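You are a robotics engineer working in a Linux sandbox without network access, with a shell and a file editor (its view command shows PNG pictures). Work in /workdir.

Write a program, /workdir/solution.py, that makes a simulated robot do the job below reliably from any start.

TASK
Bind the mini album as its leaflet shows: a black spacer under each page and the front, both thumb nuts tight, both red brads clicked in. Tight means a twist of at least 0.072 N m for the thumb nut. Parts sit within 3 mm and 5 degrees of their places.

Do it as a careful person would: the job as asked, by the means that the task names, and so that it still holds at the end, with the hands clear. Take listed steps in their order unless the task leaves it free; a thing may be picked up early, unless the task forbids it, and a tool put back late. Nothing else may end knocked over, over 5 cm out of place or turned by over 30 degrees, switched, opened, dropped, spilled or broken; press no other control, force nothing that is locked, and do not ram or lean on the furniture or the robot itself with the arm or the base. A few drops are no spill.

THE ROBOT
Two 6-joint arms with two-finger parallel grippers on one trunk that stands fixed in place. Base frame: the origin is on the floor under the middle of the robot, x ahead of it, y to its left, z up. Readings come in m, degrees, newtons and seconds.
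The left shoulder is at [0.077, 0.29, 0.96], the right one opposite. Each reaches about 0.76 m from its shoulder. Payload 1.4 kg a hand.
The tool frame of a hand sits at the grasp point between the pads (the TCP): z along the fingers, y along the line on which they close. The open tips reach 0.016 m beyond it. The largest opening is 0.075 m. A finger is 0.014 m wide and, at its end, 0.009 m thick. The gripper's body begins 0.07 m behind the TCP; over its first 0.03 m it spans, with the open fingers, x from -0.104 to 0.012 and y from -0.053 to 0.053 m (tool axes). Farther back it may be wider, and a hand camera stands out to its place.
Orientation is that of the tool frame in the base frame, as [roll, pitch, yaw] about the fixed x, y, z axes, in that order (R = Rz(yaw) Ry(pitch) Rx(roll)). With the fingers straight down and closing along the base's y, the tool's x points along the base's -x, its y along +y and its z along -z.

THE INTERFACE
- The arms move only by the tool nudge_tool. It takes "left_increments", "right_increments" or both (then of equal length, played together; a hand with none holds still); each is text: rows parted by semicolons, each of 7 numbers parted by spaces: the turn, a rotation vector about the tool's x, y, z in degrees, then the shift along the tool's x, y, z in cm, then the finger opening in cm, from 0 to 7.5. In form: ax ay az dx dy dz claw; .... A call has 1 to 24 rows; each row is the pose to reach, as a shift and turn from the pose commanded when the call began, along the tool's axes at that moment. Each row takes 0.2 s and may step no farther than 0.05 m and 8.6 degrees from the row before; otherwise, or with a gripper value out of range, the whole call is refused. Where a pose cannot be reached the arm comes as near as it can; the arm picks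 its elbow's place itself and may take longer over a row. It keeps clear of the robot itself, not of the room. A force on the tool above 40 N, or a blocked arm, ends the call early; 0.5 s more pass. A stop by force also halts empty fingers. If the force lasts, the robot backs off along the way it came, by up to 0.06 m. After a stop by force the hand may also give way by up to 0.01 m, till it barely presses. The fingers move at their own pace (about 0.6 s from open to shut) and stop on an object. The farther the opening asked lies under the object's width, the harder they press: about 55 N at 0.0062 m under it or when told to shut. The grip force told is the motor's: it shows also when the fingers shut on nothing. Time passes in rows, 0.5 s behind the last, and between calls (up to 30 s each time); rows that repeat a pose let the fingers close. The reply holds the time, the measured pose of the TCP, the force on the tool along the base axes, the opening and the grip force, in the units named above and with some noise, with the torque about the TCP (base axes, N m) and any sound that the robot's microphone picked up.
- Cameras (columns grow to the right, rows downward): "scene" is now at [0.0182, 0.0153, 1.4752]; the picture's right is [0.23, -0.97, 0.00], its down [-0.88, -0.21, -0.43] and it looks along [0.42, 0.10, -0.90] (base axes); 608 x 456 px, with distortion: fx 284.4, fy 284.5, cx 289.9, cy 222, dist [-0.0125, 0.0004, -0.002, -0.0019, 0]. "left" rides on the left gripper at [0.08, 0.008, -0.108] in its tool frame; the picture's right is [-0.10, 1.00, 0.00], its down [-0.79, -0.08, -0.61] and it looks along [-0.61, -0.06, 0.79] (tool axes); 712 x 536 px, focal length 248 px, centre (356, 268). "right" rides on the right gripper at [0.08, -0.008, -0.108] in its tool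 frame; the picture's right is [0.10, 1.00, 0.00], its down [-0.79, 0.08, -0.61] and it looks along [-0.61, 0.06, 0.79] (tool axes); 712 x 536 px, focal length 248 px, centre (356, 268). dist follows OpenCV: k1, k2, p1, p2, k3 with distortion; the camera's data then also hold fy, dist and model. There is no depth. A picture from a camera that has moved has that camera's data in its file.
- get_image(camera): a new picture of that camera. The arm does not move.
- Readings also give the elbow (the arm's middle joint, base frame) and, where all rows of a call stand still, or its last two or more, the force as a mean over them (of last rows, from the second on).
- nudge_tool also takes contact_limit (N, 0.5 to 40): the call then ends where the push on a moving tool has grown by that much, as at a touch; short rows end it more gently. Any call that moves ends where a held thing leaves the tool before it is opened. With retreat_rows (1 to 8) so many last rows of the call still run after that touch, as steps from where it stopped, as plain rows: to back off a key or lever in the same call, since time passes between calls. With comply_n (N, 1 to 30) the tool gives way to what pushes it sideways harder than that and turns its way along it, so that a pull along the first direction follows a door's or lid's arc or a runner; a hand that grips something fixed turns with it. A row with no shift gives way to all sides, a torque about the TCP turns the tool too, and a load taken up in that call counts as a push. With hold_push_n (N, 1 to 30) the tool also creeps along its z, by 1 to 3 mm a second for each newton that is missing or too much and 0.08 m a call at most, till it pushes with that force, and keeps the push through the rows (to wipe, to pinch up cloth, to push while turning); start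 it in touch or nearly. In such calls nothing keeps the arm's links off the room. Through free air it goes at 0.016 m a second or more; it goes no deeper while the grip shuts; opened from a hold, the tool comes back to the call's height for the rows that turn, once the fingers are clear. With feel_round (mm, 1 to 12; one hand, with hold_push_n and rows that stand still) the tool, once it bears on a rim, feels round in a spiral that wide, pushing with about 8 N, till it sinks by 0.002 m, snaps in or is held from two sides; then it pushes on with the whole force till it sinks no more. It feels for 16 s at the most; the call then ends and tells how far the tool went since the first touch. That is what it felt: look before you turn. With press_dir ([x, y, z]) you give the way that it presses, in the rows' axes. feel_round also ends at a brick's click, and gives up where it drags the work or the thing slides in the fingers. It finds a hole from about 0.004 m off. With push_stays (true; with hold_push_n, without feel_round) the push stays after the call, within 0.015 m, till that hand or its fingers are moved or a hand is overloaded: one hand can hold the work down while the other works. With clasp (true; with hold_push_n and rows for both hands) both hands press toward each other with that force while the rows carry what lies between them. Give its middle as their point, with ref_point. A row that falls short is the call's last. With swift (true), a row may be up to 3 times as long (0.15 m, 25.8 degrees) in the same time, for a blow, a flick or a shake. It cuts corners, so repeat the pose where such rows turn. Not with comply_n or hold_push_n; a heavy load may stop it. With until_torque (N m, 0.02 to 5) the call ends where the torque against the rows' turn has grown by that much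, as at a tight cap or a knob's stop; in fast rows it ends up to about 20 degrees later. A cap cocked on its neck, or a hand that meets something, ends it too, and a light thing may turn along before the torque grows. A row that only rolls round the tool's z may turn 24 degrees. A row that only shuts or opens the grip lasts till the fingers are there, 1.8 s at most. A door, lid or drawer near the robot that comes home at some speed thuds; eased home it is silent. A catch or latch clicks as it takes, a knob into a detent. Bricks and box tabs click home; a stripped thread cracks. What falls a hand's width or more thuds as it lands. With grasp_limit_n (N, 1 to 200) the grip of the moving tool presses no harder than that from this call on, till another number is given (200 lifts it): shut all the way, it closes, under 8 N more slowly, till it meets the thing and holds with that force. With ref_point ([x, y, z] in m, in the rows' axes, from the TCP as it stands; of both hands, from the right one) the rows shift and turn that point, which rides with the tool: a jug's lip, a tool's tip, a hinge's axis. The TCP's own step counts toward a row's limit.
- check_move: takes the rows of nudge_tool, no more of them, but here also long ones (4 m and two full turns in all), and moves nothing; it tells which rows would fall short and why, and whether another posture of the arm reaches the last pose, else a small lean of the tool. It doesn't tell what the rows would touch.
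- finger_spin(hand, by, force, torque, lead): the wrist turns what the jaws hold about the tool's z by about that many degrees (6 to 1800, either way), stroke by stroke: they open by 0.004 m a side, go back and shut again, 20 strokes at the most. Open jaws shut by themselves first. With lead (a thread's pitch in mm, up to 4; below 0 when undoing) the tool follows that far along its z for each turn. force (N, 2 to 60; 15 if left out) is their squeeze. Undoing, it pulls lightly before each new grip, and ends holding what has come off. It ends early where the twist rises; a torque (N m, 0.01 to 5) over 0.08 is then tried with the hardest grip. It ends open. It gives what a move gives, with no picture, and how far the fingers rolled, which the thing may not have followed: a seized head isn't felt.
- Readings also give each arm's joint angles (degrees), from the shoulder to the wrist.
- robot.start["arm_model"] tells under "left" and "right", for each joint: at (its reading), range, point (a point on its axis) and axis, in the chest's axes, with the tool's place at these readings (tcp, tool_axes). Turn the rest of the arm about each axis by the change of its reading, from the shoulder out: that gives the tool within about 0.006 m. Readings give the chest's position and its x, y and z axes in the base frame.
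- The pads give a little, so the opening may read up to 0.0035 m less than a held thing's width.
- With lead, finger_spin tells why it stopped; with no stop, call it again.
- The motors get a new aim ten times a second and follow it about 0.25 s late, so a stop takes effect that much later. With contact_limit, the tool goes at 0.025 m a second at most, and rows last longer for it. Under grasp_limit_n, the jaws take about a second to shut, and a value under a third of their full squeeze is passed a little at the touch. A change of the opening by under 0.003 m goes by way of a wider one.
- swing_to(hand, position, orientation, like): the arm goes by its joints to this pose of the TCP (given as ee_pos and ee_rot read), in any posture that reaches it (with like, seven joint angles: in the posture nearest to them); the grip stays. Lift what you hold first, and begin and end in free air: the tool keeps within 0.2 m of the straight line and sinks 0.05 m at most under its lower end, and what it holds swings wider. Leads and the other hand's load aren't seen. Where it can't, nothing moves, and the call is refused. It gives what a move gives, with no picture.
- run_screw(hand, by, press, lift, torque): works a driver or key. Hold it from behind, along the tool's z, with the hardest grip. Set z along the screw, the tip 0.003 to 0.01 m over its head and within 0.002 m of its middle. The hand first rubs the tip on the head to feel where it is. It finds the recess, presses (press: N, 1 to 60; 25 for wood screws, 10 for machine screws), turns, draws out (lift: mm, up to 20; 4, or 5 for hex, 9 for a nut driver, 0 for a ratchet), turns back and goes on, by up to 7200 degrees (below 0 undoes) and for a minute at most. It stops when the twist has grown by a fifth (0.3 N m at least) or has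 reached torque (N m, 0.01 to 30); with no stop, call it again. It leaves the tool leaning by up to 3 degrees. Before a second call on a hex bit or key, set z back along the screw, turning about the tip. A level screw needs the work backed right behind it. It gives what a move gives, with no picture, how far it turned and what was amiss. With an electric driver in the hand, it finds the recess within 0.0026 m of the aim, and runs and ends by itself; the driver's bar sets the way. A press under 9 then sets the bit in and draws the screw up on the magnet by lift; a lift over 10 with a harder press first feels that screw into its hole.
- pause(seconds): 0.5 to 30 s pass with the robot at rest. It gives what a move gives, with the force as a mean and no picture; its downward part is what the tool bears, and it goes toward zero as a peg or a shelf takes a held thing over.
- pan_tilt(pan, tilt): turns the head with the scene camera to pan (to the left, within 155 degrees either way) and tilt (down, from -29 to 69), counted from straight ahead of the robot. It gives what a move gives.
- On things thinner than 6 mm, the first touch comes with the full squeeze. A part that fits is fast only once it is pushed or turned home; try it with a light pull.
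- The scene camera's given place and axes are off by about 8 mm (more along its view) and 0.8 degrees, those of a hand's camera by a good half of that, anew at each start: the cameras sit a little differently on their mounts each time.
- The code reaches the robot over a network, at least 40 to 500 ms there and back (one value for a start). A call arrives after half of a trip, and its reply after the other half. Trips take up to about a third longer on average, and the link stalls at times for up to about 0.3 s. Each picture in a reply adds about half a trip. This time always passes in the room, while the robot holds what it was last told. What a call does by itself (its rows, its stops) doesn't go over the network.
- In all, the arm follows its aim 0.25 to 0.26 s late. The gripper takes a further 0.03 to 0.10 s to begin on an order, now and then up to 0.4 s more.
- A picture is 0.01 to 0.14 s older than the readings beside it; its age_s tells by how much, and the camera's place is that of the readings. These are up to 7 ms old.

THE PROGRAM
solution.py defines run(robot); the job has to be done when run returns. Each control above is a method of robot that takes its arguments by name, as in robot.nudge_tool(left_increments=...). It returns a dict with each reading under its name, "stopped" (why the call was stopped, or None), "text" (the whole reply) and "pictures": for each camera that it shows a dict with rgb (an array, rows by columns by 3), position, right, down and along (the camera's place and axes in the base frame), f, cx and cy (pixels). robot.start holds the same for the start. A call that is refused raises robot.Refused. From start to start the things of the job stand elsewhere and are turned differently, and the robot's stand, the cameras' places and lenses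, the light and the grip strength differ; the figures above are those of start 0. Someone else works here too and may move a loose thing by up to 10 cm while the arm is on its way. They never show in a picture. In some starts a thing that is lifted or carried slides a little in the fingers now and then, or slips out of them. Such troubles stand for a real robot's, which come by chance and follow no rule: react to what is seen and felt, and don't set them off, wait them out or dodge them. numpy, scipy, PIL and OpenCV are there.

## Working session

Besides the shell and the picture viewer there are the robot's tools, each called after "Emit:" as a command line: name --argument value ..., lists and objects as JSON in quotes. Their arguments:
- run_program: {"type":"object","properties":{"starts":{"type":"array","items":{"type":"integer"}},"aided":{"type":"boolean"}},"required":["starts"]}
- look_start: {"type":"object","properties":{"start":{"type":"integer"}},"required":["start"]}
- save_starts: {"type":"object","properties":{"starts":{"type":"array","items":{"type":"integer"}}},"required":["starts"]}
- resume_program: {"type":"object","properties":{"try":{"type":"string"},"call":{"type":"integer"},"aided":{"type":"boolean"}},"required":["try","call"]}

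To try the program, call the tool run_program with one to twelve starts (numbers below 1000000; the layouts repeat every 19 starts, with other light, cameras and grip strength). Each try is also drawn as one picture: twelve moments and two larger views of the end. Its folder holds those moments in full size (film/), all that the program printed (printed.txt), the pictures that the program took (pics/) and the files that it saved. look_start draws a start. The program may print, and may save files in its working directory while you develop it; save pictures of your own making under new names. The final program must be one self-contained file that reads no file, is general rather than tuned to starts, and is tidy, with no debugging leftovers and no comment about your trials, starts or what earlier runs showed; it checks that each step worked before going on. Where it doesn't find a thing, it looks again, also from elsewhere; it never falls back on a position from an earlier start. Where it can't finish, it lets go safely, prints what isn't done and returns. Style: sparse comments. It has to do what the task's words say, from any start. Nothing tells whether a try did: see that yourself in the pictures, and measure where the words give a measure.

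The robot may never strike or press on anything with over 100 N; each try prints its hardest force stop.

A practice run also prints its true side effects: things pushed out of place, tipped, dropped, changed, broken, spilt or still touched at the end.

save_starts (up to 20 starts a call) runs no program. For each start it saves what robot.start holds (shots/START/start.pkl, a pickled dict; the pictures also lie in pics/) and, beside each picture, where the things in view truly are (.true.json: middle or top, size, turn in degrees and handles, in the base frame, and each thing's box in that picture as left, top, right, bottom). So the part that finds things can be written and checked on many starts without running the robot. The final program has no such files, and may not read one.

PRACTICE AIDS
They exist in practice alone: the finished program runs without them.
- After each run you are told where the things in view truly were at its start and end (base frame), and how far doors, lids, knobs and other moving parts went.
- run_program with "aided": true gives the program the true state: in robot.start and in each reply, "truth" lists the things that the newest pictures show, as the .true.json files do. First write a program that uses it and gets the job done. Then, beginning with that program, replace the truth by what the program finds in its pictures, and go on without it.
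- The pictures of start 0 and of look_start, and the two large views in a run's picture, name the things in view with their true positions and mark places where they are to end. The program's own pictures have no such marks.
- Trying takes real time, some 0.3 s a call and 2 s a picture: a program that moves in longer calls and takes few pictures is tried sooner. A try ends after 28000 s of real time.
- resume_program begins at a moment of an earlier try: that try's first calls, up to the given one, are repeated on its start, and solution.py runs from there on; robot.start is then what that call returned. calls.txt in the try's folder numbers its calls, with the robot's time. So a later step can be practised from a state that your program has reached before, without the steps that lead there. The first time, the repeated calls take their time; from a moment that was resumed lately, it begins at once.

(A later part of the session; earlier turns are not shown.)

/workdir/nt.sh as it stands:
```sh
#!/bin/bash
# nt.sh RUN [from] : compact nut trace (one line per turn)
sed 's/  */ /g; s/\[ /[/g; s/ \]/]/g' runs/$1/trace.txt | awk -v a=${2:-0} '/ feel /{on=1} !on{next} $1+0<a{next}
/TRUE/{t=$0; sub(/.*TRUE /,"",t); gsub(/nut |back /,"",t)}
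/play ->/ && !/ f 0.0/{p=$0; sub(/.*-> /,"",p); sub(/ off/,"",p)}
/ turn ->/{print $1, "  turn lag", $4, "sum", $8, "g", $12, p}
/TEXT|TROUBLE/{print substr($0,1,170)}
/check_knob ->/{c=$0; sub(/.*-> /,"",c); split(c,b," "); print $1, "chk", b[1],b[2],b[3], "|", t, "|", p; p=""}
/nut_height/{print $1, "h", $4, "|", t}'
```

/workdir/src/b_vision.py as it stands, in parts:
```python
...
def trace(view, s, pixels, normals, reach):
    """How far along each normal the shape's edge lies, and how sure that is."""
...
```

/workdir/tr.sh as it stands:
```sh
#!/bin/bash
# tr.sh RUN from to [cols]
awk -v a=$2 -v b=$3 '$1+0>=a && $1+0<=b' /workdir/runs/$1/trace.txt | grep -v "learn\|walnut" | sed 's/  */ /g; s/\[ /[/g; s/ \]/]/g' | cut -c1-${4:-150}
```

```bash
cd /workdir; ./tr.sh 017_start28 1122 1250 230 | grep -v "  lock\| lock " | head -120
```

```text
 1122 go -> [405. -41. 833.] x1 off [2.25 0.92 2.71] [0.27 -0.1 -0.41] F [-1.1, 0.0, -0.6] w 27.5
 1122 TRUE front [0.7 -0.7 29.] y-45 t0 | nut [40.3 20.5 37.] y156 t0 | nut [-39.6 21.2 37.] y-169 t0 | back [-0. 0. 18.] y-45 t0
 1122 o175 brass 0.95 37 [-0.03 0.06 -1.08 -0.02 -0.01 0.] 
 1122 nut_height -> -0.58 hand [-1.54 2.35 32.23] head -104
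 1122 click_in ==== brad call 606
 1122 plan -> brad cost 26 right grip [-7. -3. 18.] tilt 40
 1127 go -> [615. -40. 839.] x1 off [-1.68 -0.4 -3.18] [0.15 -0.11 0.29] F [-0.5, 0.5, 0.3] w 32.4
 1128 go -> [615. -40. 817.] x1 off [0.54 -0.95 -0.02] [-0.12 0.09 -0.14] F [-2.2, -0.6, 1.1] w 32.4
 1128 TRUE front [0.7 -0.7 29.] y-45 t0 | nut [40.3 20.5 37.] y156 t0 | nut [-39.6 21.2 37.] y-169 t0
 1128 o176 pine 0.96 218 [0.05 0.04 0.1 0.63 -0.04 -0.03] (2 fits)
 1128 o176 red 1.0 31 [-0.07 0.33 1.64 0.01 -0. 0.] (3 fits)
 1128 sight_knob -> True [626.8 -37.5 751.] yaw 0.0 lean 0.0 sd [1.09 0.61 0.75]
 1130 go -> [620. -41. 787.] x1 off [-2.6 -1.55 -2.48] [-0.24 0.81 -0.05] F [-4.2, -0.6, 0.3] w 32.4
 1130 TRUE front [0.7 -0.7 29.] y-45 t0 | nut [40.3 20.5 37.] y156 t0 | nut [-39.6 21.2 37.] y-169 t0
 1130 o177 red 1.0 32 [0.22 1.32 1.51 0.01 -0. -0.] (3 fits)
 1130 sight_knob -> True [626.5 -36.9 751.4] yaw 0.0 lean 0.0 sd [1. 0.57 0.54]
 1131 go -> [620. -40. 776.] x1 off [1.06 1.48 1.05] [0.13 -0.23 0.24] F [-1.4, -1.7, 0.6] w 32.4
 1131 TRUE front [0.7 -0.7 29.] y-45 t0 | nut [40.3 20.5 37.] y156 t0 | nut [-39.6 21.2 37.] y-169 t0
 1131 o178 red 1.0 33 [0.14 0.29 0.15 0.01 0. 0.] (3 fits)
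 1131 sight_knob -> True [626.5 -36.8 751.6] yaw 0.0 lean 0.0 sd [0.95 0.55 0.45]
 1132 go -> [620. -40. 769.] x1 off [-0.85 -0.07 0.18] [0.15 -0.11 -0.01] F [5.7, 3.7, -0.2] w 32.4
 1132 TRUE front [0.7 -0.7 29.] y-45 t0 | nut [40.3 20.5 37.] y156 t0 | nut [-39.6 21.2 37.] y-169 t0
 1132 o179 red 1.0 33 [-0.16 0.7 -1.34 0. -0. -0.] (3 fits)
 1132 sight_knob -> True [626.3 -37. 751.7] yaw 0.0 lean 0.0 sd [0.93 0.53 0.39]
 1134 grip -> w 13.3 f 52.7
 1134 tow -> [666.6 -67.6 751.3] yaw 0.0 lean 0.0
 1136 go -> [620. -41. 781.] x1 off [-1.61 -1.57 -6.9] [-0.48 0.76 -0.36] F [-11.1, -5.0, 0.4] w 13.3
 1137 go -> [618. -42. 839.] x1 off [1.77 0.78 6.84] [0.25 -0.65 0.08] F [-5.7, -2.4, -1.5] w 13.3
 1140 go -> [318. -11. 839.] x1 off [-2.09 -0.51 0.19] [0.32 -0.08 0.71] F [0.9, 1.0, -1.0] w 13.3
 1141 go -> [318. -11. 823.] x1 off [-0.39 -0.66 -1.55] [-0.47 0.34 -0.36] F [-0.7, -0.3, 2.0] w 13.3
 1141 TRUE front [0.7 -0.7 29.] y-45 t0 | nut [40.3 20.5 37.] y156 t0 | brad [-47.4 -17.7 46.] y-96 t1 | nut [-39.6 21.2 37.] y-169 t0 | back [-0. 0. 18.] y-45 t0
 1141 o180 red 0.94 16 [0. -0. -0.23 -0.01 0.01 0.] 
 1141 check -> [0.49 -2.21 12.9 -1.01 0.2 74.25]
 1141 check_knob -> [0.49 -2.21 12.9 -1.01 0.2 74.25]
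 1143 go -> [318. -11. 817.] x1 off [-0.55 0.56 -1.55] [-0.14 0.19 -0.14] F [-0.7, 0.3, 1.0] w 13.3
 1143 TRUE front [0.7 -0.7 29.] y-45 t0 | nut [40.3 20.5 37.] y156 t0 | brad [-47.4 -14.8 42.] y-96 t1 | nut [-39.6 21.2 37.] y-169 t0 | back [-0. 0. 18.] y-45 t0
 1143 o181 red 0.82 17 [0. -0. -0.44 -0. 0.03 0.] 
 1143 check -> [0.12 -0.24 8.37 -0.27 0.1 74.37]
 1143 check_knob -> [0.12 -0.24 8.37 -0.27 0.1 74.37]
 1143 feel sway [2. 2.]
 1149 play -> None off [-0.79 -1.89 -1.54] [-0.26 -0.06 0.42] F [0.1, -0.1, 3.1] M [-0.01, 0.06, 0.0] w 13.3 f 2.4 
 1149 TRUE front [0.7 -0.7 29.] y-45 t0 | nut [40.3 20.5 37.] y156 t0 | brad [-46.7 -17. 38.] y-96 t1 | nut [-39.6 21.2 37.] y-169 t0 | back [-0. 0. 18.] y-45 t0
 1149 o182 red 0.71 17 [-0. 0.01 0.33 -0.02 0.02 -0.] 
 1149 check -> [0.5 -1.84 4.68 -0.18 0.09 74.89]
 1149 check_knob -> [0.5 -1.84 4.68 -0.18 0.09 74.89]
 1149 feel sway [1.4 1.4]
 1155 play -> None off [1.24 -1.72 0.04] [0.16 -0.19 0.03] F [0.3, -1.1, 2.6] M [-0.05, 0.07, -0.03] w 13.3 f 2.4 
 1155 TRUE front [0.7 -0.7 29.] y-45 t0 | nut [39.6 19.8 37.] y157 t0 | brad [-47.4 -16.3 38.] y-96 t0 | nut [-39.6 19.8 37.] y-168 t0 | back [0.7 -0.7 18.] y-45 t0
 1155 o183 red 0.82 17 [0. 0.01 0.33 -0.02 0.03 -0.] 
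 1155 check -> [0.6 -1.56 4.97 0.1 -0.09 74.79]
 1155 check_knob -> [0.6 -1.56 4.97 0.1 -0.09 74.79]
 1158 play -> None off [0.49 0.26 -0.72] [0.36 -0.11 0.43] F [0.3, 0.0, 3.8] M [0.03, -0.06, 0.0] w 13.3 f 3.0 
 1160 play -> None off [0.6 -0.51 -0.51] [0.34 -0.03 0.19] F [2.0, 1.9, 2.7] M [0.03, -0.08, 0.04] w 13.3 f 5.0 
 1163 play -> None off [0.23 -1.19 -1.42] [-0.5 0.11 0.33] F [-0.2, 0.3, 7.2] M [0.01, 0.03, 0.01] w 13.3 f 8.0 
 1165 play -> None off [0.5 -1.78 -1.7] [-0.22 0.25 0.2] F [1.2, 3.1, 8.1] M [0.03, 0.04, -0.06] w 13.3 f 11.0 
 1165 TRUE front [1.4 -1.4 29.] y-45 t0 | nut [41. 19.8 37.] y157 t0 | brad [-47.4 -14.8 33.] y-96 t1 | nut [-39.6 19.8 37.] y-168 t0 | back [0.7 -0.7 18.] y-45 t0
 1165 o184 red 0.88 17 [0. -0. 0.36 -0.02 0.02 0.] 
 1165 check -> [0.09 -0.8 -0.36 0.15 0.5 74.89]
 1169 grip -> w 23.3 f 0.1
 1171 go -> [319. -10. 834.] x2 off [-0.3 -1.17 -1.23] [-0.42 0.06 -0.08] F [-0.1, -0.4, -1.3] w 23.3
 1171 click_in ==== brad call 635
 1171 plan -> brad cost 9 right grip [-0. -0. 18.] tilt 0
 1172 go -> [319. -12. 839.] x1 off [0.05 0.44 -0.1] [0.25 -0.17 0.07] F [0.3, 0.4, -1.2] w 32.1
 1174 go -> [322. -5. 852.] x1 off [-1.89 -0.3 -1.75] [-0.37 0.04 -0.17] F [-1.1, -2.3, -0.9] w 32.1
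 1174 TRUE front [1.4 -1.4 29.] y-45 t0 | nut [41. 19.8 37.] y157 t0 | brad [-47.4 -14.8 33.] y-96 t0 | nut [-39.6 19.8 37.] y-168 t0 | back [0.7 -0.7 18.] y-45 t0
 1174 o185 red 0.82 28 [0.4 0.64 0. -0.01 0. -0.] 
 1174 sight_knob -> True [321.8 -4.8 789.8] yaw 0.0 lean 0.0 sd [0.84 1.02 2.47]
 1176 go -> [322. -5. 825.] x1 off [1.07 -1.51 -0.94] [-0.31 -0.06 -0.09] F [0.0, 0.8, 0.0] w 32.1
 1176 TRUE front [1.4 -1.4 29.] y-45 t0 | nut [41. 19.8 37.] y157 t0 | brad [-47.4 -14.8 33.] y-96 t0 | nut [-39.6 19.8 37.] y-168 t0 | back [0.7 -0.7 18.] y-45 t0
 1176 o186 red 0.87 31 [-0.15 0.73 0. -0.01 -0.01 0.] 
 1176 sight_knob -> True [321.7 -4.7 789.8] yaw 0.0 lean 0.0 sd [0.67 0.88 1.71]
 1178 go -> [322. -5. 814.] x1 off [-1.3 1.15 -0.29] [0.09 -0.03 0.36] F [-2.8, -4.5, 1.3] w 32.1
 1178 TRUE front [1.4 -1.4 29.] y-45 t0 | nut [41. 19.8 37.] y157 t0 | brad [-47.4 -14.8 33.] y-96 t0 | nut [-39.6 19.8 37.] y-168 t0 | back [0.7 -0.7 18.] y-45 t0
 1178 o187 red 0.82 33 [0.77 -0.24 0. 0. 0. -0.] 
 1178 sight_knob -> True [322.4 -5. 789.9] yaw 0.0 lean 0.0 sd [0.63 0.77 1.34]
 1180 go -> [322. -5. 807.] x1 off [0.58 0.53 0.33] [0.37 -0.03 0.03] F [1.9, 2.5, 1.6] w 32.1
 1180 TRUE front [1.4 -1.4 29.] y-45 t0 | nut [41. 19.8 37.] y157 t0 | brad [-47.4 -14.8 33.] y-96 t0 | nut [-39.6 19.8 37.] y-168 t0 | back [0.7 -0.7 18.] y-45 t0
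 1180 o188 red 1.0 35 [0.36 0.43 0.01 -0. 0. 0.] 
 1180 sight_knob -> True [322.1 -4.6 789.9] yaw 0.0 lean 0.0 sd [0.56 0.71 1.13]
 1181 TEXT heard: snap
 1181 grip -> w 11.7 f 52.7
 1181 tow -> [666.6 -67.6 751.3] yaw 0.0 lean 0.0
 1183 go -> [323. -4. 820.] x1 off [-0.1 -0.35 -3.63] [-0.02 0.29 -0.07] F [0.1, 0.5, -2.7] w 11.7
 1184 go -> [323. -4. 824.] x1 off [0.22 0.48 1.65] [0.59 -0.06 0.26] F [-1.2, -1.3, -2.5] w 11.7
 1184 TRUE front [-0.7 -0.7 44.] y-44 t3 | nut [38.9 20.5 50.] y158 t3 | brad [-49.5 -14.1 50.] y-95 t2 | nut [-41. 19.8 54.] y-168 t3 | back [-1.4 0. 33.] y-45 t3
 1184 o189 red 0.8 15 [0.01 0.01 0.47 -0.01 0.01 -0.] 
 1184 check -> [-0.29 0.64 17.65 0.58 0.17 44.89]
 1184 check_knob -> [-0.29 0.64 17.65 0.58 0.17 44.89]
 1187 go -> [323. -4. 818.] x1 off [-2.46 0.17 0.68] [-0.2 -0.05 -0.19] F [-4.1, -5.1, -1.0] w 11.7
 1187 TRUE front [-1.4 -2.8 37.] y-45 t3 | nut [38.2 18.4 43.] y158 t3 | brad [-50.2 -16.3 43.] y-96 t2 | nut [-41.7 17.7 46.] y-168 t3 | back [-2.8 -2.8 26.] y-45 t3
 1187 o190 red 0.87 15 [0.01 0.01 0.67 -0.01 0.01 -0.] 
 1187 check -> [-0.57 0.01 0.74 0.47 -2.49 44.23]
 1187 check_knob -> [-0.57 0.01 0.74 0.47 -2.49 44.23]
 1187 feel sway [2. 2.]
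 1193 play -> None off [0.02 1.37 -4.63] [-0.06 0.17 0.22] F [3.5, 3.1, -2.0] M [0.0, 0.1, 0.02] w 11.7 f 2.4 
 1193 TRUE front [0.7 -0.7 35.] y-44 t5 | nut [41. 21.2 39.] y158 t5 | brad [-46.7 -14.1 43.] y-95 t5 | nut [-38.9 20.5 44.] y-167 t5 | back [-0. -1.4 24.] y-44 t5
 1193 o191 red 0.87 15 [0.01 0.01 0.8 -0.01 0.01 -0.] 
 1193 check -> [-0.41 0.24 0.31 0.98 -2.48 43.92]
 1193 check_knob -> [-0.41 0.24 0.31 0.98 -2.48 43.92]
 1196 play -> None off [2.06 1.87 -2.14] [0. -0.03 -0.] F [-4.0, -1.1, 1.0] M [-0.07, -0.2, -0.04] w 11.7 f 3.0 
 1198 play -> None off [2.35 2.43 -3.17] [0.17 -0.09 -0.26] F [-4.4, -2.5, 1.4] M [-0.05, -0.25, 0.04] w 11.7 f 5.0 
 1200 play -> None off [1.95 2.47 -5.84] [0.32 -0.6 0.27] F [-0.7, 0.2, 1.8] M [-0.09, -0.19, -0.01] w 11.7 f 8.0 
 1202 play -> None off [1.94 2.31 -6.54] [0.5 -0.81 0.3] F [1.7, 1.8, 6.8] M [0.04, -0.33, -0.02] w 11.7 f 11.0 
 1202 TRUE front [0.7 0.7 30.] y-45 t2 | nut [40.3 21.9 37.] y157 t2 | brad [-48.1 -12.7 34.] y-94 t3 | nut [-38.9 21.9 37.] y-168 t2 | back [0.7 0.7 19.] y-45 t2
 1202 o192 red 0.8 15 [0.01 0.01 0.64 -0.01 0.01 -0.] 
 1202 check -> [-0.25 1.18 -1.74 0.88 0.87 45.45]
 1205 grip -> w 23.8 f 0.0
 1207 go -> [324. -3. 834.] x2 off [3.07 2.49 -0.43] [0.12 0.27 0.26] F [-0.9, -0.3, -1.6] w 23.8
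 1207 click_in ==== brad call 660
 1207 plan -> brad cost 10 right grip [-0. -0. 18.] tilt 0
 1208 go -> [322. -5. 852.] x1 off [-0.02 0.19 2.4] [-0.09 0.31 0.22] F [4.5, 4.2, -0.7] w 32.8
 1208 TRUE front [0.7 -0.7 29.] y-45 t0 | nut [40.3 20.5 37.] y158 t0 | brad [-48.1 -14.1 33.] y-94 t0 | nut [-39.6 19.8 37.] y-168 t0 | back [0.7 -0.7 18.] y-45 t0
 1208 o193 red 0.96 27 [-0.23 0.67 0.01 -0.01 0.01 -0.] 
 1208 sight_knob -> True [321.9 -4.8 789.8] yaw 0.0 lean 0.0 sd [0.78 1.02 2.54]
 1210 go -> [322. -5. 825.] x1 off [0.27 -0.42 -0.48] [0.06 0.38 0.05] F [0.6, 1.1, 1.2] w 32.8
 1210 TRUE front [0.7 -0.7 29.] y-45 t0 | nut [40.3 20.5 37.] y158 t0 | brad [-48.1 -14.1 33.] y-94 t0 | nut [-39.6 19.8 37.] y-168 t0 | back [0.7 -0.7 18.] y-45 t0
 1210 o194 red 1.0 31 [0.19 0.25 0.01 -0.01 0.01 0.] 
 1210 sight_knob -> True [322. -4.6 789.9] yaw 0.0 lean 0.0 sd [0.67 0.87 1.72]
 1212 go -> [322. -5. 814.] x1 off [-1.5 -2.28 -1.4] [-0.61 -0.13 0.26] F [2.1, 2.2, 0.5] w 32.8
 1212 TRUE front [0.7 -0.7 29.] y-45 t0 | nut [40.3 20.5 37.] y158 t0 | brad [-48.1 -14.1 33.] y-94 t0 | nut [-39.6 19.8 37.] y-168 t0 | back [0.7 -0.7 18.] y-45 t0
```

```bash
cd /workdir; cat > bt.sh <<'E'
#!/bin/bash
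# bt.sh RUN : compact brad trace
sed 's/  */ /g; s/\[ /[/g; s/ \]/]/g' runs/$1/trace.txt | awk '/click_in ====/{on=1} !on{next}
/TRUE/{t=$0; sub(/.*TRUE /,"",t); n=split(t,a," \\| "); t=""; for(i=1;i<=n;i++) if (a[i] ~ /brad|back/) t=t " " a[i]}
/play ->/{p=$0; sub(/.*F /,"",p); sub(/ M .*f /," f",p); print $1, "   play", p}
/TEXT|TROUBLE|====|plan|grip ->/{print substr($0,1,120)}
/ check ->/{c=$0; sub(/.*-> /,"",c); split(c,b," "); print $1, "chk", b[1],b[2],b[3], "|", t}'
E
chmod +x bt.sh; for s in 20 ; do ./bt.sh 017_start$s; done
```

```text
 1113 click_in ==== brad call 577
 1113 plan -> brad cost 25 right grip [-7. -3. 18.] tilt 40
 1126 grip -> w 13.3 f 52.0
1133 chk [1.21 -2.14 13.23 |  brad [-47.4 -17.7 47.] y-102 t0 back [-0. 0. 18.] y-45 t0
1136 chk [0.16 -1.06 7.77 |  brad [-48.1 -17. 42.] y-102 t0 back [-0. 0. 18.] y-45 t0
1142    play [-0.6, -1.2, 2.6] f2.4 
1142 chk [0.66 -3.99 4.31 |  brad [-48.1 -19.8 38.] y-102 t0 back [-0. 0. 18.] y-45 t0
1148    play [-0.9, -2.1, 0.6] f2.4 
1148 chk [-0.28 -3.52 4.28 |  brad [-48.8 -19.1 38.] y-102 t0 back [-0. 0. 18.] y-45 t0
1155    play [-3.4, -3.3, 1.5] f2.4 
1155 chk [0.74 -2.85 4.24 |  brad [-48.1 -18.4 39.] y-102 t1 back [-0. 0. 18.] y-45 t0
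1162    play [1.3, 1.2, -1.2] f2.4 
1162 chk [0.49 -4.57 4.54 |  brad [-48.1 -19.8 39.] y-102 t0 back [-0. 0. 18.] y-45 t0
1168    play [-0.3, 0.2, -1.2] f2.4 
1168 chk [0.49 -2.44 4.31 |  brad [-48.1 -18.4 38.] y-102 t0 back [-0. 0. 18.] y-45 t0
1171    play [-2.2, -1.3, 5.8] f3.0 
 1173 TEXT heard: snap
1173    play [1.5, 4.1, 1.0] f5.0 
1173 chk [-0.24 1.71 -0.76 |  brad [-48.8 -14.8 33.] y-102 t1 back [-0. -1.4 19.] y-45 t1
 1177 grip -> w 23.1 f 0.0
 1179 click_in ==== brad call 610
 1179 plan -> brad cost 27 right grip [-8. -2. 17.] tilt 44
 1197 grip -> w 13.1 f 52.2
1204 chk [-0.21 -0.21 14.02 |  brad [-48.8 -13.4 33.] y-102 t0 brad [46. -17.7 48.] y-135 t1 back [0.7 -0.7 18.] y-45 t0
1206 chk [-0.51 -0.25 9.82 |  brad [-48.8 -13.4 33.] y-102 t0 brad [45.3 -18.4 44.] y-135 t0 back [0.7 -0.7 18.] y-45 t0
1212    play [-4.4, -4.2, 3.3] f2.4 
1212 chk [-0.01 -1.39 4.19 |  brad [-48.8 -13.4 33.] y-102 t0 brad [46. -19.1 38.] y-136 t0 back [0.7 -0.7 18.] y-45 t0
1216    play [-4.7, -4.3, 7.3] f3.0 
1218    play [-1.9, -2.3, 8.1] f5.0 
1220    play [0.5, 0.7, 10.2] f8.0 
1222    play [1.2, -0.4, 12.3] f11.0 
1222 chk [1.09 4.23 3.91 |  brad [-48.8 -13.4 33.] y-102 t0 brad [46.7 -14.1 38.] y-136 t1 back [0.7 -0.7 18.] y-45 t0
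 1227 grip -> w 23.0 f 0.0
 1229 click_in ==== brad call 644
 1229 plan -> brad cost 10 right grip [-0. -0. 18.] tilt 0
 1240 grip -> w 13.0 f 52.4
1243 chk [0.31 0.63 17.99 |  brad [-49.5 -12.7 33.] y-102 t0 brad [48.1 -12.7 51.] y-138 t1 back [-0. 0. 18.] y-45 t0
1245 chk [1.18 -2.35 8.25 |  brad [-49.5 -12.7 33.] y-102 t0 brad [49.5 -15.6 41.] y-138 t1 back [-0. 0. 18.] y-45 t0
1251    play [-1.2, -1.4, 1.2] f2.4 
1251 chk [0.47 2.35 5.36 |  brad [-49.5 -12.7 33.] y-102 t0 brad [48.8 -10.6 39.] y-138 t1 back [-0. 0. 18.] y-45 t0
1258    play [-2.9, -1.3, -0.7] f2.4 
1258 chk [-0.1 0.64 2.34 |  brad [-49.5 -12.7 33.] y-102 t0 brad [48.1 -12.7 36.] y-138 t0 back [-0. 0. 18.] y-45 t0
1260    play [3.1, 1.5, 4.0] f3.0 
1263    play [0.6, -0.8, 4.9] f5.0 
1265    play [-6.4, -4.0, 6.9] f8.0 
1267    play [-2.2, -1.2, 9.5] f11.0 
1267 chk [-0.58 0.57 -0. |  brad [-49.5 -12.7 33.] y-102 t0 brad [48.1 -12.7 34.] y-138 t0 back [-0. 0. 18.] y-45 t0
 1271 grip -> w 23.4 f 0.0
 1272 click_in ==== brad call 671
 1272 plan -> brad cost 10 right grip [-0. -0. 18.] tilt 0
 1283 grip -> w 13.3 f 51.9
1285 chk [0.32 3.9 15.33 |  brad [-49.5 -12.7 33.] y-102 t0 brad [48.8 -9.2 49.] y-138 t1 back [-0.7 0.7 18.] y-45 t0
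1287 chk [-0.8 -1.04 7.65 |  brad [-49.5 -12.7 33.] y-102 t0 brad [47.4 -14.8 42.] y-138 t1 back [-0.7 0.7 18.] y-45 t0
1293    play [-1.9, -1.5, 1.0] f2.4 
1293 chk [3.28 -0.09 4.13 |  brad [-49.5 -12.7 33.] y-102 t0 brad [51.6 -13.4 39.] y-138 t0 back [-0.7 0.7 18.] y-45 t0
1299    play [-1.1, -0.6, 0.3] f2.4 
1299 chk [0. 0.41 0.98 |  brad [-49.5 -12.7 33.] y-102 t0 brad [48.1 -12.7 35.] y-138 t1 back [-0.7 0.7 18.] y-45 t0
1302    play [-0.7, -0.9, 2.2] f3.0 
1304    play [0.7, -0.8, 3.4] f5.0 
1307    play [4.6, 2.9, 6.8] f8.0 
 1309 TEXT heard: snap
1309    play [2.3, 0.1, 8.9] f11.0 
1309 chk [-0.02 0.76 -1.32 |  brad [-49.5 -12.7 33.] y-102 t0 brad [48.1 -12.7 33.] y-138 t0 back [-0.7 0.7 18.] y-45 t0
 1311 TEXT heard: pop
 1312 grip -> w 22.9 f 0.1
 1314 click_in ==== brad call 697
 1314 plan -> brad cost 10 right grip [-0. -0. 18.] tilt 0
 1325 grip -> w 13.6 f 52.1
1327 chk [-0.85 0.15 15.42 |  brad [-49.5 -12.7 33.] y-102 t0 brad [47.4 -13.4 50.] y-140 t1 back [-0.7 0.7 18.] y-45 t0
1329 chk [0.54 0.84 11.67 |  brad [-49.5 -12.7 33.] y-102 t0 brad [48.1 -12.7 46.] y-140 t1 back [-0.7 0.7 18.] y-45 t0
1336    play [2.3, 0.1, 2.2] f2.4 
1336 chk [0.29 -0.44 -0.17 |  brad [-49.5 -12.7 33.] y-102 t0 brad [48.8 -14.8 34.] y-139 t0 back [-0. 0. 18.] y-45 t0
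1338    play [0.2, -0.3, 3.7] f3.0 
 1341 TEXT heard: snap
1341    play [2.9, 0.1, 5.7] f5.0 
1341 chk [0.61 -0.38 -0.66 |  brad [-49.5 -12.7 33.] y-102 t0 brad [48.1 -14.1 33.] y-139 t1 back [-0. 0. 18.] y-45 t0
 1344 grip -> w 23.5 f 0.0
```

```bash
cd /workdir; for s in 22 27 ; do echo == $s; ./bt.sh 017_start$s | cut -c1-110; done
```

```text
== 22
 1239 click_in ==== brad call 612
 1239 plan -> brad cost 27 right grip [-7. -4. 17.] tilt 44
 1253 grip -> w 12.9 f 47.7
1262 chk [1.49 -0.66 16.46 |  brad [-48.8 -16.3 50.] y-140 t1 back [-0. 0. 18.] y-45 t0
1264 chk [0.53 1.16 9.81 |  brad [-49.5 -14.1 44.] y-140 t1 back [-0. 0. 18.] y-45 t0
1271    play [-0.3, -1.5, 3.4] f2.4 
1271 chk [-0.12 -4.19 4.36 |  brad [-49.5 -19.8 38.] y-140 t1 back [-0. 0. 18.] y-45 t0
1278    play [-1.0, -1.5, 1.9] f2.4 
1278 chk [-0.88 -3.93 4.5 |  brad [-50.9 -19.8 38.] y-139 t1 back [-0. 0. 18.] y-45 t0
1285    play [-3.0, -3.2, 1.9] f2.4 
1285 chk [0.46 -2.58 4.42 |  brad [-49.5 -18.4 38.] y-140 t1 back [-0. 0. 18.] y-45 t0
1291    play [0.6, 0.5, 0.4] f2.4 
1291 chk [-0.35 -4.47 4.68 |  brad [-50.9 -19.8 38.] y-140 t1 back [-0. 0. 18.] y-45 t0
1298    play [0.4, 1.4, 2.3] f2.4 
1298 chk [0.02 -3.62 4.53 |  brad [-50.2 -19.1 38.] y-140 t1 back [-0. 0. 18.] y-45 t0
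1304    play [1.1, 1.9, 1.2] f2.4 
1304 chk [0.17 0.27 4.11 |  brad [-50.2 -14.8 38.] y-140 t1 back [-0.7 -0.7 18.] y-45 t0
 1308 TEXT heard: snap
1308    play [-2.7, -2.2, 2.8] f3.0 
1308 chk [0.42 0.82 -0.86 |  brad [-49.5 -14.1 33.] y-140 t1 back [-0.7 -0.7 18.] y-45 t0
 1312 grip -> w 23.2 f 0.0
 1314 click_in ==== brad call 647
 1314 plan -> brad cost 30 right grip [-8. -3. 17.] tilt 47
 1335 grip -> w 13.0 f 50.0
1343 chk [1.21 -1.88 14.01 |  brad [-49.5 -14.1 33.] y-140 t0 brad [48.8 -16.3 46.] y-138 t0 back [-0.7 -0.7 1
1346 chk [0.73 -0.88 9.93 |  brad [-49.5 -14.1 33.] y-140 t0 brad [48.1 -15.6 42.] y-138 t0 back [-0.7 -0.7 18
1352    play [-1.6, -0.9, 1.3] f2.4 
1352 chk [-1.89 -0.42 5.99 |  brad [-49.5 -14.1 33.] y-140 t0 brad [46. -14.8 38.] y-138 t0 back [-0.7 -0.7 18
1359    play [2.3, 0.3, 0.9] f2.4 
1359 chk [0.24 -0.51 4.66 |  brad [-49.5 -14.1 33.] y-140 t0 brad [47.4 -14.8 37.] y-138 t0 back [-0.7 -0.7 18
1366    play [0.4, 0.8, 1.5] f2.4 
1366 chk [0.52 -0.44 3.84 |  brad [-49.5 -14.1 33.] y-140 t0 brad [47.4 -14.8 36.] y-138 t0 back [-0.7 -0.7 18
 1369 TEXT heard: snap
1369    play [-0.7, -1.0, 3.9] f3.0 
1369 chk [0.83 0.52 0.54 |  brad [-49.5 -14.1 33.] y-140 t0 brad [48.1 -14.1 33.] y-138 t0 back [-0.7 -0.7 18.
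 1374 grip -> w 23.1 f 0.1
== 27
 1125 click_in ==== brad call 601
 1125 plan -> brad cost 27 right grip [-7. -3. 18.] tilt 40
 1141 grip -> w 13.4 f 46.4
1149 chk [1.03 -4.16 13.45 |  brad [-46.7 -19.8 47.] y-103 t2 back [-0. 0. 18.] y-45 t0
1151 chk [1.03 1.61 10.87 |  brad [-46.7 -14.1 44.] y-103 t2 back [-0. 0. 18.] y-45 t0
1158    play [-0.7, -1.1, 2.0] f2.4 
1158 chk [0.33 -2.76 4.97 |  brad [-48.1 -18.4 38.] y-103 t2 back [-0. 0. 18.] y-45 t0
1164    play [0.5, -0.4, 2.1] f2.4 
1164 chk [-0.33 -3.78 5.16 |  brad [-48.1 -19.8 38.] y-103 t2 back [-0. 0. 18.] y-45 t0
1171    play [-1.2, 0.1, 1.1] f2.4 
1171 chk [-0.03 -0.36 4.62 |  brad [-48.1 -15.6 38.] y-103 t2 back [0.7 -0.7 18.] y-45 t0
1177    play [2.9, 1.9, -0.5] f2.4 
1177 chk [-0.51 -0.25 4.52 |  brad [-48.1 -15.6 37.] y-103 t2 back [0.7 -0.7 18.] y-45 t0
 1180 TEXT heard: snap
1180    play [0.2, 0.6, 2.9] f3.0 
1180 chk [-0.82 0.78 -0.1 |  brad [-48.8 -14.8 33.] y-103 t2 back [0.7 -0.7 18.] y-45 t0
 1184 grip -> w 23.4 f 0.1
 1186 click_in ==== brad call 634
 1186 plan -> brad cost 30 right grip [-8. -3. 17.] tilt 47
 1200 grip -> w 13.0 f 50.7
1208 chk [-0.32 -0.23 16.11 |  brad [-48.8 -13.4 33.] y-103 t0 brad [46. -17.7 50.] y-137 t5 back [-0. 0. 18.]
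1210 chk [-0.32 -0.3 10.13 |  brad [-48.8 -13.4 33.] y-103 t0 brad [46. -17.7 44.] y-137 t5 back [-0. 0. 18.] 
1216    play [-1.0, -0.9, 2.9] f2.4 
1216 chk [-1.17 -1.35 4.31 |  brad [-48.8 -13.4 33.] y-103 t0 brad [46. -19.1 38.] y-137 t4 back [-0. 0. 18.] 
1220    play [-1.5, -0.2, 7.1] f3.0 
1222    play [-1.3, 0.2, 7.7] f5.0 
 1224 TEXT heard: snap
1224    play [2.2, 0.6, 3.9] f8.0 
1224 chk [1.56 2.19 -0.94 |  brad [-49.5 -14.1 33.] y-103 t1 brad [48.1 -15.6 33.] y-138 t5 back [-0.7 -0.7 18
 1229 grip -> w 23.3 f 0.1
```

```bash
cd /workdir; ./bt.sh 017_start30 | cut -c1-130; grep TRUE runs/017_start30/trace.txt | sed 's/  */ /g' | awk '{t=$0; sub(/.*back/,"",t); if ($0 ~ /back/) print $1, t}' | awk '{k=$4 $5 $6 $7; if (k!=p) print; p=k}' | tail -30
```

```text
 1199 click_in ==== brad call 577
 1199 plan -> brad cost 39 right grip [-9. -4. 16.] tilt 52
 1214 grip -> w 13.1 f 49.8
1219    play [11.8, 4.4, -0.7] f3.0 
1230 chk [2.44 0.21 18.73 |  brad [-43.8 -14.1 55.] y-99 t0 back [-0. 1.4 20.] y-47 t2
1233 chk [0.11 -1.98 5.44 |  brad [-47.4 -16.3 41.] y-99 t0 back [-0. 1.4 20.] y-47 t2
1240    play [-0.2, -1.7, 3.3] f2.4 
1240 chk [-0.71 -3.86 4.76 |  brad [-46. -17.7 41.] y-99 t1 back [-0. 1.4 20.] y-47 t2
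1247    play [-1.1, -1.2, 2.9] f2.4 
1247 chk [-0.74 -1.99 4.93 |  brad [-47.4 -16.3 41.] y-99 t0 back [-0. 1.4 20.] y-47 t2
1254    play [-2.2, -2.3, 2.5] f2.4 
1254 chk [0.27 -0.7 5.03 |  brad [-47.4 -14.8 41.] y-99 t0 back [-0. 1.4 20.] y-47 t2
1258    play [-3.0, -3.7, 8.0] f3.0 
1261    play [-0.3, -1.0, 6.1] f5.0 
 1263 TEXT heard: snap
1263    play [1.5, 0.7, 8.5] f8.0 
1263 chk [-1.23 2.95 -0.24 |  brad [-48.1 -12.7 36.] y-99 t1 back [-0. 0. 20.] y-46 t2
 1269 grip -> w 22.9 f 0.0
 1270 click_in ==== brad call 611
 1270 plan -> brad cost 32 right grip [-9. -3. 16.] tilt 52
 1287 grip -> w 13.0 f 49.5
 1288 grip -> w 32.1 f 0.1
 1288 click_in ==== brad call 625
 1288 plan -> brad cost 32 right grip [-9. -3. 16.] tilt 52
 1300 grip -> w 13.3 f 50.1
1307 chk [0.22 -0.64 12.8 |  brad [-48.1 -12.7 35.] y-99 t2 brad [49.5 -15.6 49.] y-134 t3 back [0.7 0.7 20.] y-46 t2
1310 chk [0.33 -1.48 9.03 |  brad [-48.1 -12.7 35.] y-99 t2 brad [49.5 -15.6 46.] y-134 t3 back [0.7 0.7 20.] y-46 t2
1317    play [-1.1, -0.8, 2.9] f2.4 
1317 chk [-1.58 -4.58 2.91 |  brad [-48.1 -12.7 35.] y-99 t2 brad [48.8 -19.1 39.] y-134 t3 back [-0. 0. 20.] y-46 t2
1324    play [0.7, -0.4, 1.4] f2.4 
1324 chk [-1.18 -3.41 2.85 |  brad [-48.1 -12.7 36.] y-99 t2 brad [48.8 -17.7 39.] y-134 t3 back [0.7 0.7 20.] y-46 t2
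1331    play [0.1, -0.1, -0.1] f2.4 
1331 chk [-0.87 -2.46 1.45 |  brad [-48.1 -14.1 34.] y-99 t3 brad [48.8 -16.3 37.] y-134 t3 back [-0. 0. 19.] y-46 t3
1338    play [1.8, 0.0, -0.1] f2.4 
1338 chk [-1.46 -3.79 3.27 |  brad [-48.1 -12.7 36.] y-98 t2 brad [47.4 -17.7 39.] y-134 t3 back [0.7 0.7 20.] y-46 t2
1345    play [-0.1, 0.2, 0.3] f2.4 
1345 chk [-0.97 -3.24 2.96 |  brad [-48.8 -13.4 35.] y-99 t2 brad [48.1 -17. 39.] y-134 t3 back [-0. 0. 20.] y-46 t2
1352    play [0.8, 1.7, -0.1] f2.4 
1352 chk [-0.79 -2.24 0.62 |  brad [-48.1 -14.1 34.] y-99 t3 brad [48.8 -16.3 36.] y-134 t3 back [-0. 0. 19.] y-46 t3
 1356 TEXT heard: snap
1356    play [0.1, -0.1, 0.6] f3.0 
1356 chk [1.69 -0.18 2.01 |  brad [-48.1 -14.1 35.] y-98 t2 brad [50.2 -14.8 34.] y-134 t3 back [0.7 -0.7 20.] y-46 t2
 1360 grip -> w 23.5 f 0.0
25  [-0. 0. 18.] y-45 t0
97  [ 0.7 -0.7 18. ] y-45 t0
160  [-0.7 -0.7 18. ] y-45 t0
213  [ 0.7 -0.7 18. ] y-45 t0
226  [-0.7 -0.7 18. ] y-45 t0
229  [ 0.7 -0.7 18. ] y-45 t0
274  [-0.7 -0.7 18. ] y-45 t0
284  [ 0.7 -0.7 18. ] y-45 t0
328  [-0.7 -0.7 18. ] y-45 t0
334  [ 0.7 -0.7 18. ] y-45 t0
420  [-0.7 -0.7 18. ] y-45 t0
502  [ 0.7 -0.7 18. ] y-45 t0
508  [-0. 0. 18.] y-45 t0
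614  [ 0.7 -0.7 18. ] y-45 t0
621  [-0.7 -0.7 18. ] y-45 t0
846  [ 0.7 -0.7 18. ] y-45 t0
954  [-0. 0. 19.] y-46 t3
1011  [-0. 0. 18.] y-45 t0
1031  [-0. 1.4 20. ] y-47 t2
1263  [-0. 0. 20.] y-46 t2
1307  [ 0.7 0.7 20. ] y-46 t2
1317  [-0. 0. 20.] y-46 t2
1324  [ 0.7 0.7 20. ] y-46 t2
1331  [-0. 0. 19.] y-46 t3
1338  [ 0.7 0.7 20. ] y-46 t2
1345  [-0. 0. 20.] y-46 t2
1352  [-0. 0. 19.] y-46 t3
1356  [ 0.7 -0.7 20. ] y-46 t2
```

```bash
cd /workdir; ./nt.sh 017_start19 930 | head -30 | cut -c1-220; echo; ./nt.sh 017_start22 712 | head -16 | cut -c1-220; echo;  ./nt.sh 017_start24 1005 | head -16 | cut -c1-220
```

```text
930 h 1.3 | front [-0.7 -0.7 29.] y-45 t0 | [-40.3 20.5 37.] y170 t0 | [-0. 0. 18.] y-45 t0
985 chk [-0.33 -0.59 18.67 | front [-0.7 -0.7 29.] y-45 t0 | [40.3 19.1 57.] y-147 t0 | [-40.3 20.5 37.] y170 t0 | [-0. 0. 18.] y-45 t0 | None [-0.39 -0.45 1.73] [-0.13 0.07 -0.07] F [0.3, -0.5, 1.7] M [-0.08, 0.04, 0.04
988 chk [-0.48 -1.78 10.79 | front [-0.7 -0.7 29.] y-45 t0 | [40.3 17.7 49.] y-147 t0 | [-40.3 20.5 37.] y170 t0 | [-0. 0. 18.] y-45 t0 | 
994 chk [0.11 -1.45 6.05 | front [-0.7 -0.7 29.] y-45 t0 | [41. 18.4 46.] y-147 t1 | [-40.3 20.5 37.] y170 t0 | [-0. 0. 18.] y-45 t0 | None [-1.65 -1.29 -1.13] [0.08 0.5 0.14] F [-0.8, -2.0, 1.2] M [0.04, -0.01, 0.04] w 
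1001   turn lag 0.05 sum 206 g 54.9 None [-0.92 0.06 -0.29] [0.48 0.29 0.05] F [3.3, 1.5, -0.2] M [0.01, -0.08, 0.04] w 16.2 f 1.3 
1006 h None | front [-0.7 -0.7 29.] y-45 t0 | [-40.3 20.5 37.] y170 t0 | [-0. 0. 18.] y-45 t0
 1006 screw_on TROUBLE the nut is not on its post
1076 chk [0.99 0.26 18.98 | front [-0.7 -0.7 29.] y-45 t0 | [41.7 19.1 58.] y-33 t1 | [-40.3 20.5 37.] y170 t0 | [-0. 0. 18.] y-45 t0 | None [0.93 -0.45 1.72] [-0.13 0.25 -0.14] F [-0.9, 1.0, 3.4] M [-0.09, 0.0, 0.02] w 
1078 chk [-0.28 -1.1 10.98 | front [-0.7 -0.7 29.] y-45 t0 | [40.3 17.7 50.] y-33 t1 | [-40.3 20.5 37.] y170 t0 | [-0. 0. 18.] y-45 t0 | 
1084 chk [-0.06 -1.21 6.82 | front [-0.7 -0.7 29.] y-45 t0 | [41. 18.4 46.] y-34 t1 | [-40.3 20.5 37.] y170 t0 | [-0. 0. 18.] y-45 t0 | None [-0.03 -1.33 -1.44] [-0.22 0.28 -0.58] F [-1.7, -2.1, 0.8] M [0.02, -0.05, 0.01
1091 chk [-0.81 0.15 3.81 | front [-0. -1.4 29.] y-45 t1 | [39.6 19.8 43.] y-34 t1 | [-40.3 19.1 38.] y170 t1 | [-0.7 -0.7 18.] y-45 t1 | None [-0.85 -0.36 -2.91] [-0.25 -0.03 -0.35] F [-2.2, -2.8, 0.7] M [-0.03, 0.04, 0
1097   turn lag -0.14 sum 206 g 55.5 None [-0.29 -1.15 -0.1] [0.18 0.14 -0.14] F [1.5, 1.4, -0.9] M [-0.02, -0.02, 0.08] w 16.4 f 1.3 
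1102 h 4.67 | front [-0.7 -0.7 29.] y-45 t0 | [39.6 19.8 42.] y120 t0 | [-40.3 20.5 37.] y170 t0 | [-0. 0. 18.] y-45 t0
1113   turn lag 0.06 sum 412 g 14.4 None [-0.18 -0.32 -0.65] [-0.07 0.14 0.06] F [7.0, 4.8, -0.7] M [-0.11, 0.13, 0.11] w 16.6 f 1.3 
1118 h 4.04 | front [0.7 -0.7 29.] y-45 t0 | [40.3 20.5 41.] y-65 t0 | [-40.3 20.5 37.] y170 t0 | [-0. 0. 18.] y-45 t0
1127   turn lag -0.19 sum 618 g 12.5 None [-1.59 1.29 -2.09] [0.35 0.84 -0.19] F [-3.4, 0.0, -0.1] M [0.0, -0.07, 0.0] w 17.2 f 1.3 
1132 h 3.62 | front [0.7 -0.7 29.] y-45 t0 | [40.3 20.5 41.] y87 t0 | [-39.6 21.2 37.] y170 t0 | [-0. 0. 18.] y-45 t0
1142   turn lag 0.04 sum 824 g 10.4 None [-0.45 0.58 -1.96] [0.35 0.66 0.04] F [2.5, 2.2, 0.7] M [-0.01, -0.02, -0.01] w 17.4 f 1.3 
1147 h 2.93 | front [0.7 -0.7 29.] y-45 t0 | [40.3 20.5 40.] y-117 t0 | [-39.6 21.2 37.] y170 t0 | [-0. 0. 18.] y-45 t0
1156   turn lag -0.56 sum 1030 g 14.6 None [-1.55 0.35 -1.55] [0.17 0.91 -0.56] F [6.7, 3.3, 1.7] M [-0.09, 0.12, 0.02] w 16.6 f 1.3 
1161 h 2.81 | front [0.7 -0.7 29.] y-45 t0 | [40.3 20.5 40.] y41 t0 | [-39.6 21.2 37.] y170 t0 | [-0. 0. 18.] y-45 t0
1172   turn lag -0.49 sum 1237 g 10.1 None [-0.65 0.27 -1.79] [0.23 0.59 -0.49] F [3.0, 2.3, 1.2] M [-0.07, 0.0, 0.06] w 16.9 f 1.3 
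1176 h 2.57 | front [0.7 -0.7 29.] y-45 t0 | [40.3 20.5 39.] y-171 t0 | [-38.9 20.5 37.] y170 t0 | [-0. 0. 18.] y-45 t0
1185   turn lag -0.35 sum 1443 g 11.8 None [0.85 1.21 -2.4] [0.17 0.39 -0.35] F [2.1, 2.0, 0.8] M [0.03, -0.09, 0.02] w 17.2 f 1.3 
1190 h 2.55 | front [0.7 -0.7 29.] y-45 t0 | [40.3 20.5 39.] y-18 t0 | [-39.6 21.2 37.] y170 t0 | [-0. 0. 18.] y-45 t0
1198   turn lag -0.30 sum 1649 g 10.5 None [-0.19 -1.19 -1.73] [-0.2 0.44 -0.3] F [1.4, 1.1, -0.5] M [-0.01, -0.1, 0.03] w 17.4 f 1.3 
1202 h 1.86 | front [0.7 -0.7 29.] y-45 t0 | [40.3 20.5 39.] y138 t0 | [-39.6 19.8 37.] y171 t0 | [0.7 -0.7 18.] y-45 t0
1211   turn lag -0.45 sum 1855 g 8.6 None [0.05 0.5 -1.56] [0.11 0.3 -0.45] F [2.6, 1.7, 0.2] M [-0.01, -0.13, 0.02] w 16.9 f 1.3 
1216 h 1.45 | front [-0. 0. 29.] y-45 t0 | [40.3 20.5 38.] y-66 t0 | [-39.6 21.2 37.] y170 t0 | [-0. 0. 18.] y-45 t0
1224   turn lag -0.22 sum 2061 g 11.2 None [0.32 -0.35 -1.9] [-0.04 0.39 -0.22] F [3.0, 2.1, 0.7] M [-0.01, -0.07, 0.04] w 17.2 f 1.3 

738 chk [-0.72 -1.87 17.83 | front [-0. 0. 28.] y-45 t1 | [-40.3 19.1 54.] y-109 t0 | [-0. 0. 18.] y-45 t0 | 
740 chk [0.93 -0.91 11.92 | front [-0. 0. 29.] y-45 t1 | [-39.6 19.8 48.] y-109 t0 | [-0. 0. 18.] y-45 t0 | 
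746 chk [-0.52 2.33 9.47 | front [-0. 0. 28.] y-45 t1 | [-40.3 23.3 46.] y-109 t1 | [-0. 0. 18.] y-45 t0 | None [-0.4 1.9 1.08] [0.31 0.01 0.16] F [-4.8, -6.0, 2.6] M [0.09, -0.04, 0.03] w 16.8 f 2.4 
752 chk [0.36 1.64 10.03 | front [-0. 0. 28.] y-45 t1 | [-39.6 22.6 46.] y-109 t1 | [-0. 0. 18.] y-45 t0 | None [0.23 1.6 1.75] [0.37 -0.24 -0.04] F [-1.5, -2.3, 1.9] M [0.05, 0.0, -0.01] w 16.8 f 2.4 
758 chk [-1.42 2.12 10.04 | front [-0. 0. 28.] y-45 t1 | [-42.4 22.6 46.] y-109 t1 | [-0. 0. 18.] y-45 t0 | None [0.93 2.41 1.24] [0.6 0.09 -0.2] F [-1.1, -1.8, 2.2] M [-0.01, -0.02, 0.0] w 16.8 f 2.4 
765 chk [1.5 2.68 9.22 | front [-0. 0. 28.] y-45 t1 | [-38.2 24. 46.] y-109 t1 | [-0. 0. 18.] y-45 t0 | None [-2.47 2.45 2.39] [0.39 0.16 0.14] F [1.8, 2.1, 0.7] M [-0.04, 0.07, 0.02] w 16.8 f 2.4 
771 chk [-1.44 1.73 10.59 | front [-0. 0. 28.] y-45 t1 | [-41.7 21.9 46.] y-109 t1 | [-0. 0. 18.] y-45 t0 | None [1.56 1.49 0.32] [0.47 0.06 -0.23] F [-3.5, -1.7, 1.2] M [0.01, -0.02, -0.07] w 16.8 f 2.4 
778 chk [-1.5 1.12 9.61 | front [-0. 0. 28.] y-45 t1 | [-41. 22.6 46.] y-109 t1 | [-0. 0. 18.] y-45 t0 | None [-0.07 1.94 2.09] [0.46 0.23 -0.11] F [-3.7, -3.2, 1.5] M [0.01, -0.04, -0.06] w 16.8 f 2.4 
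784 chk [2.82 2.71 9.95 | front [-0. 0. 28.] y-45 t1 | [-36.8 24. 46.] y-109 t1 | [-0. 0. 18.] y-45 t0 | None [0.13 1.92 1.7] [0.27 -0.35 0.07] F [0.5, 1.8, 0.7] M [-0.04, -0.07, -0.07] w 16.8 f 2.4 
791 chk [-0.18 2.24 10.56 | front [-0.7 0.7 28.] y-45 t1 | [-40.3 23.3 46.] y-109 t1 | [-0. 0. 18.] y-45 t0 | None [1.42 2.01 1.35] [0.66 0.18 -0.36] F [-2.3, -1.4, 2.0] M [0.04, -0.01, 0.0] w 16.8 f 2.4 
 791 screw_on TROUBLE the nut does not find its way in
819 chk [-0.83 -1.68 18.51 | front [-0.7 0.7 28.] y-45 t1 | [-41. 19.8 54.] y-108 t1 | [-0. 0. 18.] y-45 t0 | 
821 chk [0.08 -0.81 11.93 | front [-0.7 0.7 29.] y-45 t1 | [-40.3 20.5 48.] y-108 t1 | [-0. 0. 18.] y-45 t0 | 
827 chk [0.79 1.71 10.54 | front [-0.7 0.7 28.] y-45 t1 | [-39.6 22.6 46.] y-108 t1 | [-0. 0. 18.] y-45 t0 | None [1.19 1.33 1.97] [0.26 -0.3 -0.47] F [-3.4, -3.9, -1.6] M [0.02, -0.11, -0.06] w 16.2 f 2.4 
834 chk [-0.59 -0.59 6.81 | front [-0.7 0.7 29.] y-45 t1 | [-40.3 20.5 42.] y-108 t0 | [-0. 0. 18.] y-45 t0 | None [-1.47 -0.26 -1.07] [0.06 0.02 -0.13] F [-1.4, -1.6, -1.1] M [-0.02, -0.02, 0.05] w 16.2 f 2.4 
840 chk [-0.72 -0.63 5.12 | front [-0.7 0.7 28.] y-45 t1 | [-40.3 20.5 42.] y-108 t0 | [-0. 0. 18.] y-45 t0 | None [-0.89 -0.58 -0.54] [0.07 -0.13 -0.3] F [-1.7, -0.6, 2.6] M [-0.01, -0.03, 0.0] w 16.1 f 2.4 

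1025 chk [1.44 -0.46 19.07 | front [-0.7 0.7 29.] y-45 t1 | [-39.6 21.2 54.] y-142 t1 | [-0.7 0.7 18.] y-45 t0 | 
1027 chk [0.53 -0.55 12.84 | front [-0.7 0.7 29.] y-45 t1 | [-40.3 20.5 48.] y-142 t0 | [-0.7 0.7 18.] y-45 t0 | 
1033 chk [-1.16 2.79 10.38 | front [-0.7 0.7 28.] y-45 t1 | [-41.7 24.7 46.] y-142 t0 | [-0.7 0.7 18.] y-45 t0 | None [-1.49 2.56 2.16] [0.3 0.1 -0.13] F [0.4, -0.9, 2.1] M [0.07, 0.01, -0.01] w 16.6 f 2.4 
1040 chk [-3.56 2.48 9.91 | front [-0.7 0.7 28.] y-45 t1 | [-43.1 24.7 46.] y-142 t1 | [-0.7 0.7 18.] y-45 t0 | None [-4.38 2.38 2.1] [0.34 0.54 0.32] F [0.8, -1.0, 3.1] M [-0.05, -0.02, -0.01] w 16.5 f 2.4 
1046 chk [-2.22 0.63 10.02 | front [-0.7 0.7 28.] y-45 t1 | [-43.1 21.9 46.] y-142 t1 | [-0.7 0.7 18.] y-45 t0 | None [0.02 1.16 1.11] [0.09 -0. -0.13] F [-0.7, -0.5, 1.3] M [-0.02, -0.01, -0.04] w 16.5 f 2.4 
1052 chk [-1.14 1.95 9.82 | front [-0.7 0.7 28.] y-45 t1 | [-40.3 23.3 46.] y-142 t1 | [-0.7 0.7 18.] y-45 t0 | None [-3.64 1.36 2.38] [0.2 0.15 0.42] F [2.8, 2.1, 2.0] M [-0.02, 0.07, 0.0] w 16.5 f 2.4 
1059 chk [-2.98 2.43 11.38 | front [-0.7 0.7 29.] y-45 t1 | [-43.8 22.6 46.] y-142 t0 | [-0.7 0.7 18.] y-45 t0 | None [0.03 1.66 1.08] [-0.02 -0.22 -0.2] F [1.3, 1.0, 0.0] M [-0.04, 0.01, -0.04] w 16.5 f 2.4 
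1065 chk [-1.75 0.46 10.92 | front [-0.7 0.7 28.] y-45 t1 | [-42.4 21.2 46.] y-142 t0 | [-0.7 0.7 18.] y-45 t0 | None [0.03 1.49 2.82] [0.02 -0.2 -0.29] F [0.7, 0.7, 2.6] M [0.0, 0.01, 0.0] w 16.5 f 2.4 
1072 chk [0.32 3.24 9.48 | front [-0.7 0.7 29.] y-45 t1 | [-38.9 24.7 46.] y-142 t1 | [-0.7 0.7 18.] y-45 t0 | None [-4.54 2.71 2.92] [0.49 0.42 0.2] F [2.6, 1.7, 1.3] M [-0.02, 0.1, 0.04] w 16.5 f 2.4 
1078 chk [-3.15 3.03 11.53 | front [-0.7 0.7 28.] y-45 t1 | [-43.8 24. 46.] y-141 t0 | [-0.7 0.7 18.] y-45 t0 | None [0.01 2.36 0.86] [0.42 0.01 -0.22] F [0.1, 0.7, 2.6] M [-0.01, 0.01, 0.01] w 16.5 f 2.4 
 1078 screw_on TROUBLE the nut does not find its way in
1111 chk [-0.69 1.01 18.68 | front [-0.7 -0.7 28.] y-45 t1 | [-40.3 21.9 57.] y-141 t0 | [-0. 0. 18.] y-45 t0 | 
1113 chk [0.69 0.1 12.07 | front [-0.7 -0.7 28.] y-45 t1 | [-38.2 21.2 50.] y-141 t0 | [-0. 0. 18.] y-45 t0 | 
1119 chk [-0.77 -0.38 5.16 | front [0.7 -0.7 29.] y-45 t1 | [-39.6 19.8 42.] y-140 t0 | [-0. 0. 18.] y-45 t0 | None [-0.83 -1.44 -4.16] [-0.12 -0.06 0.2] F [-1.7, -3.1, 1.0] M [0.08, -0.02, 0.04] w 16.4 f 2.4 
1125   turn lag 0.29 sum 206 g 43.9 None [-0.87 -0.79 1.14] [0.5 0.04 0.29] F [1.9, 2.1, -1.1] M [0.0, 0.02, 0.04] w 16.4 f 1.3 
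1130 h 5.11 | front [-0. -1.4 29.] y-45 t1 | [-39.6 19.8 42.] y14 t0 | [0.7 -0.7 18.] y-45 t0
```

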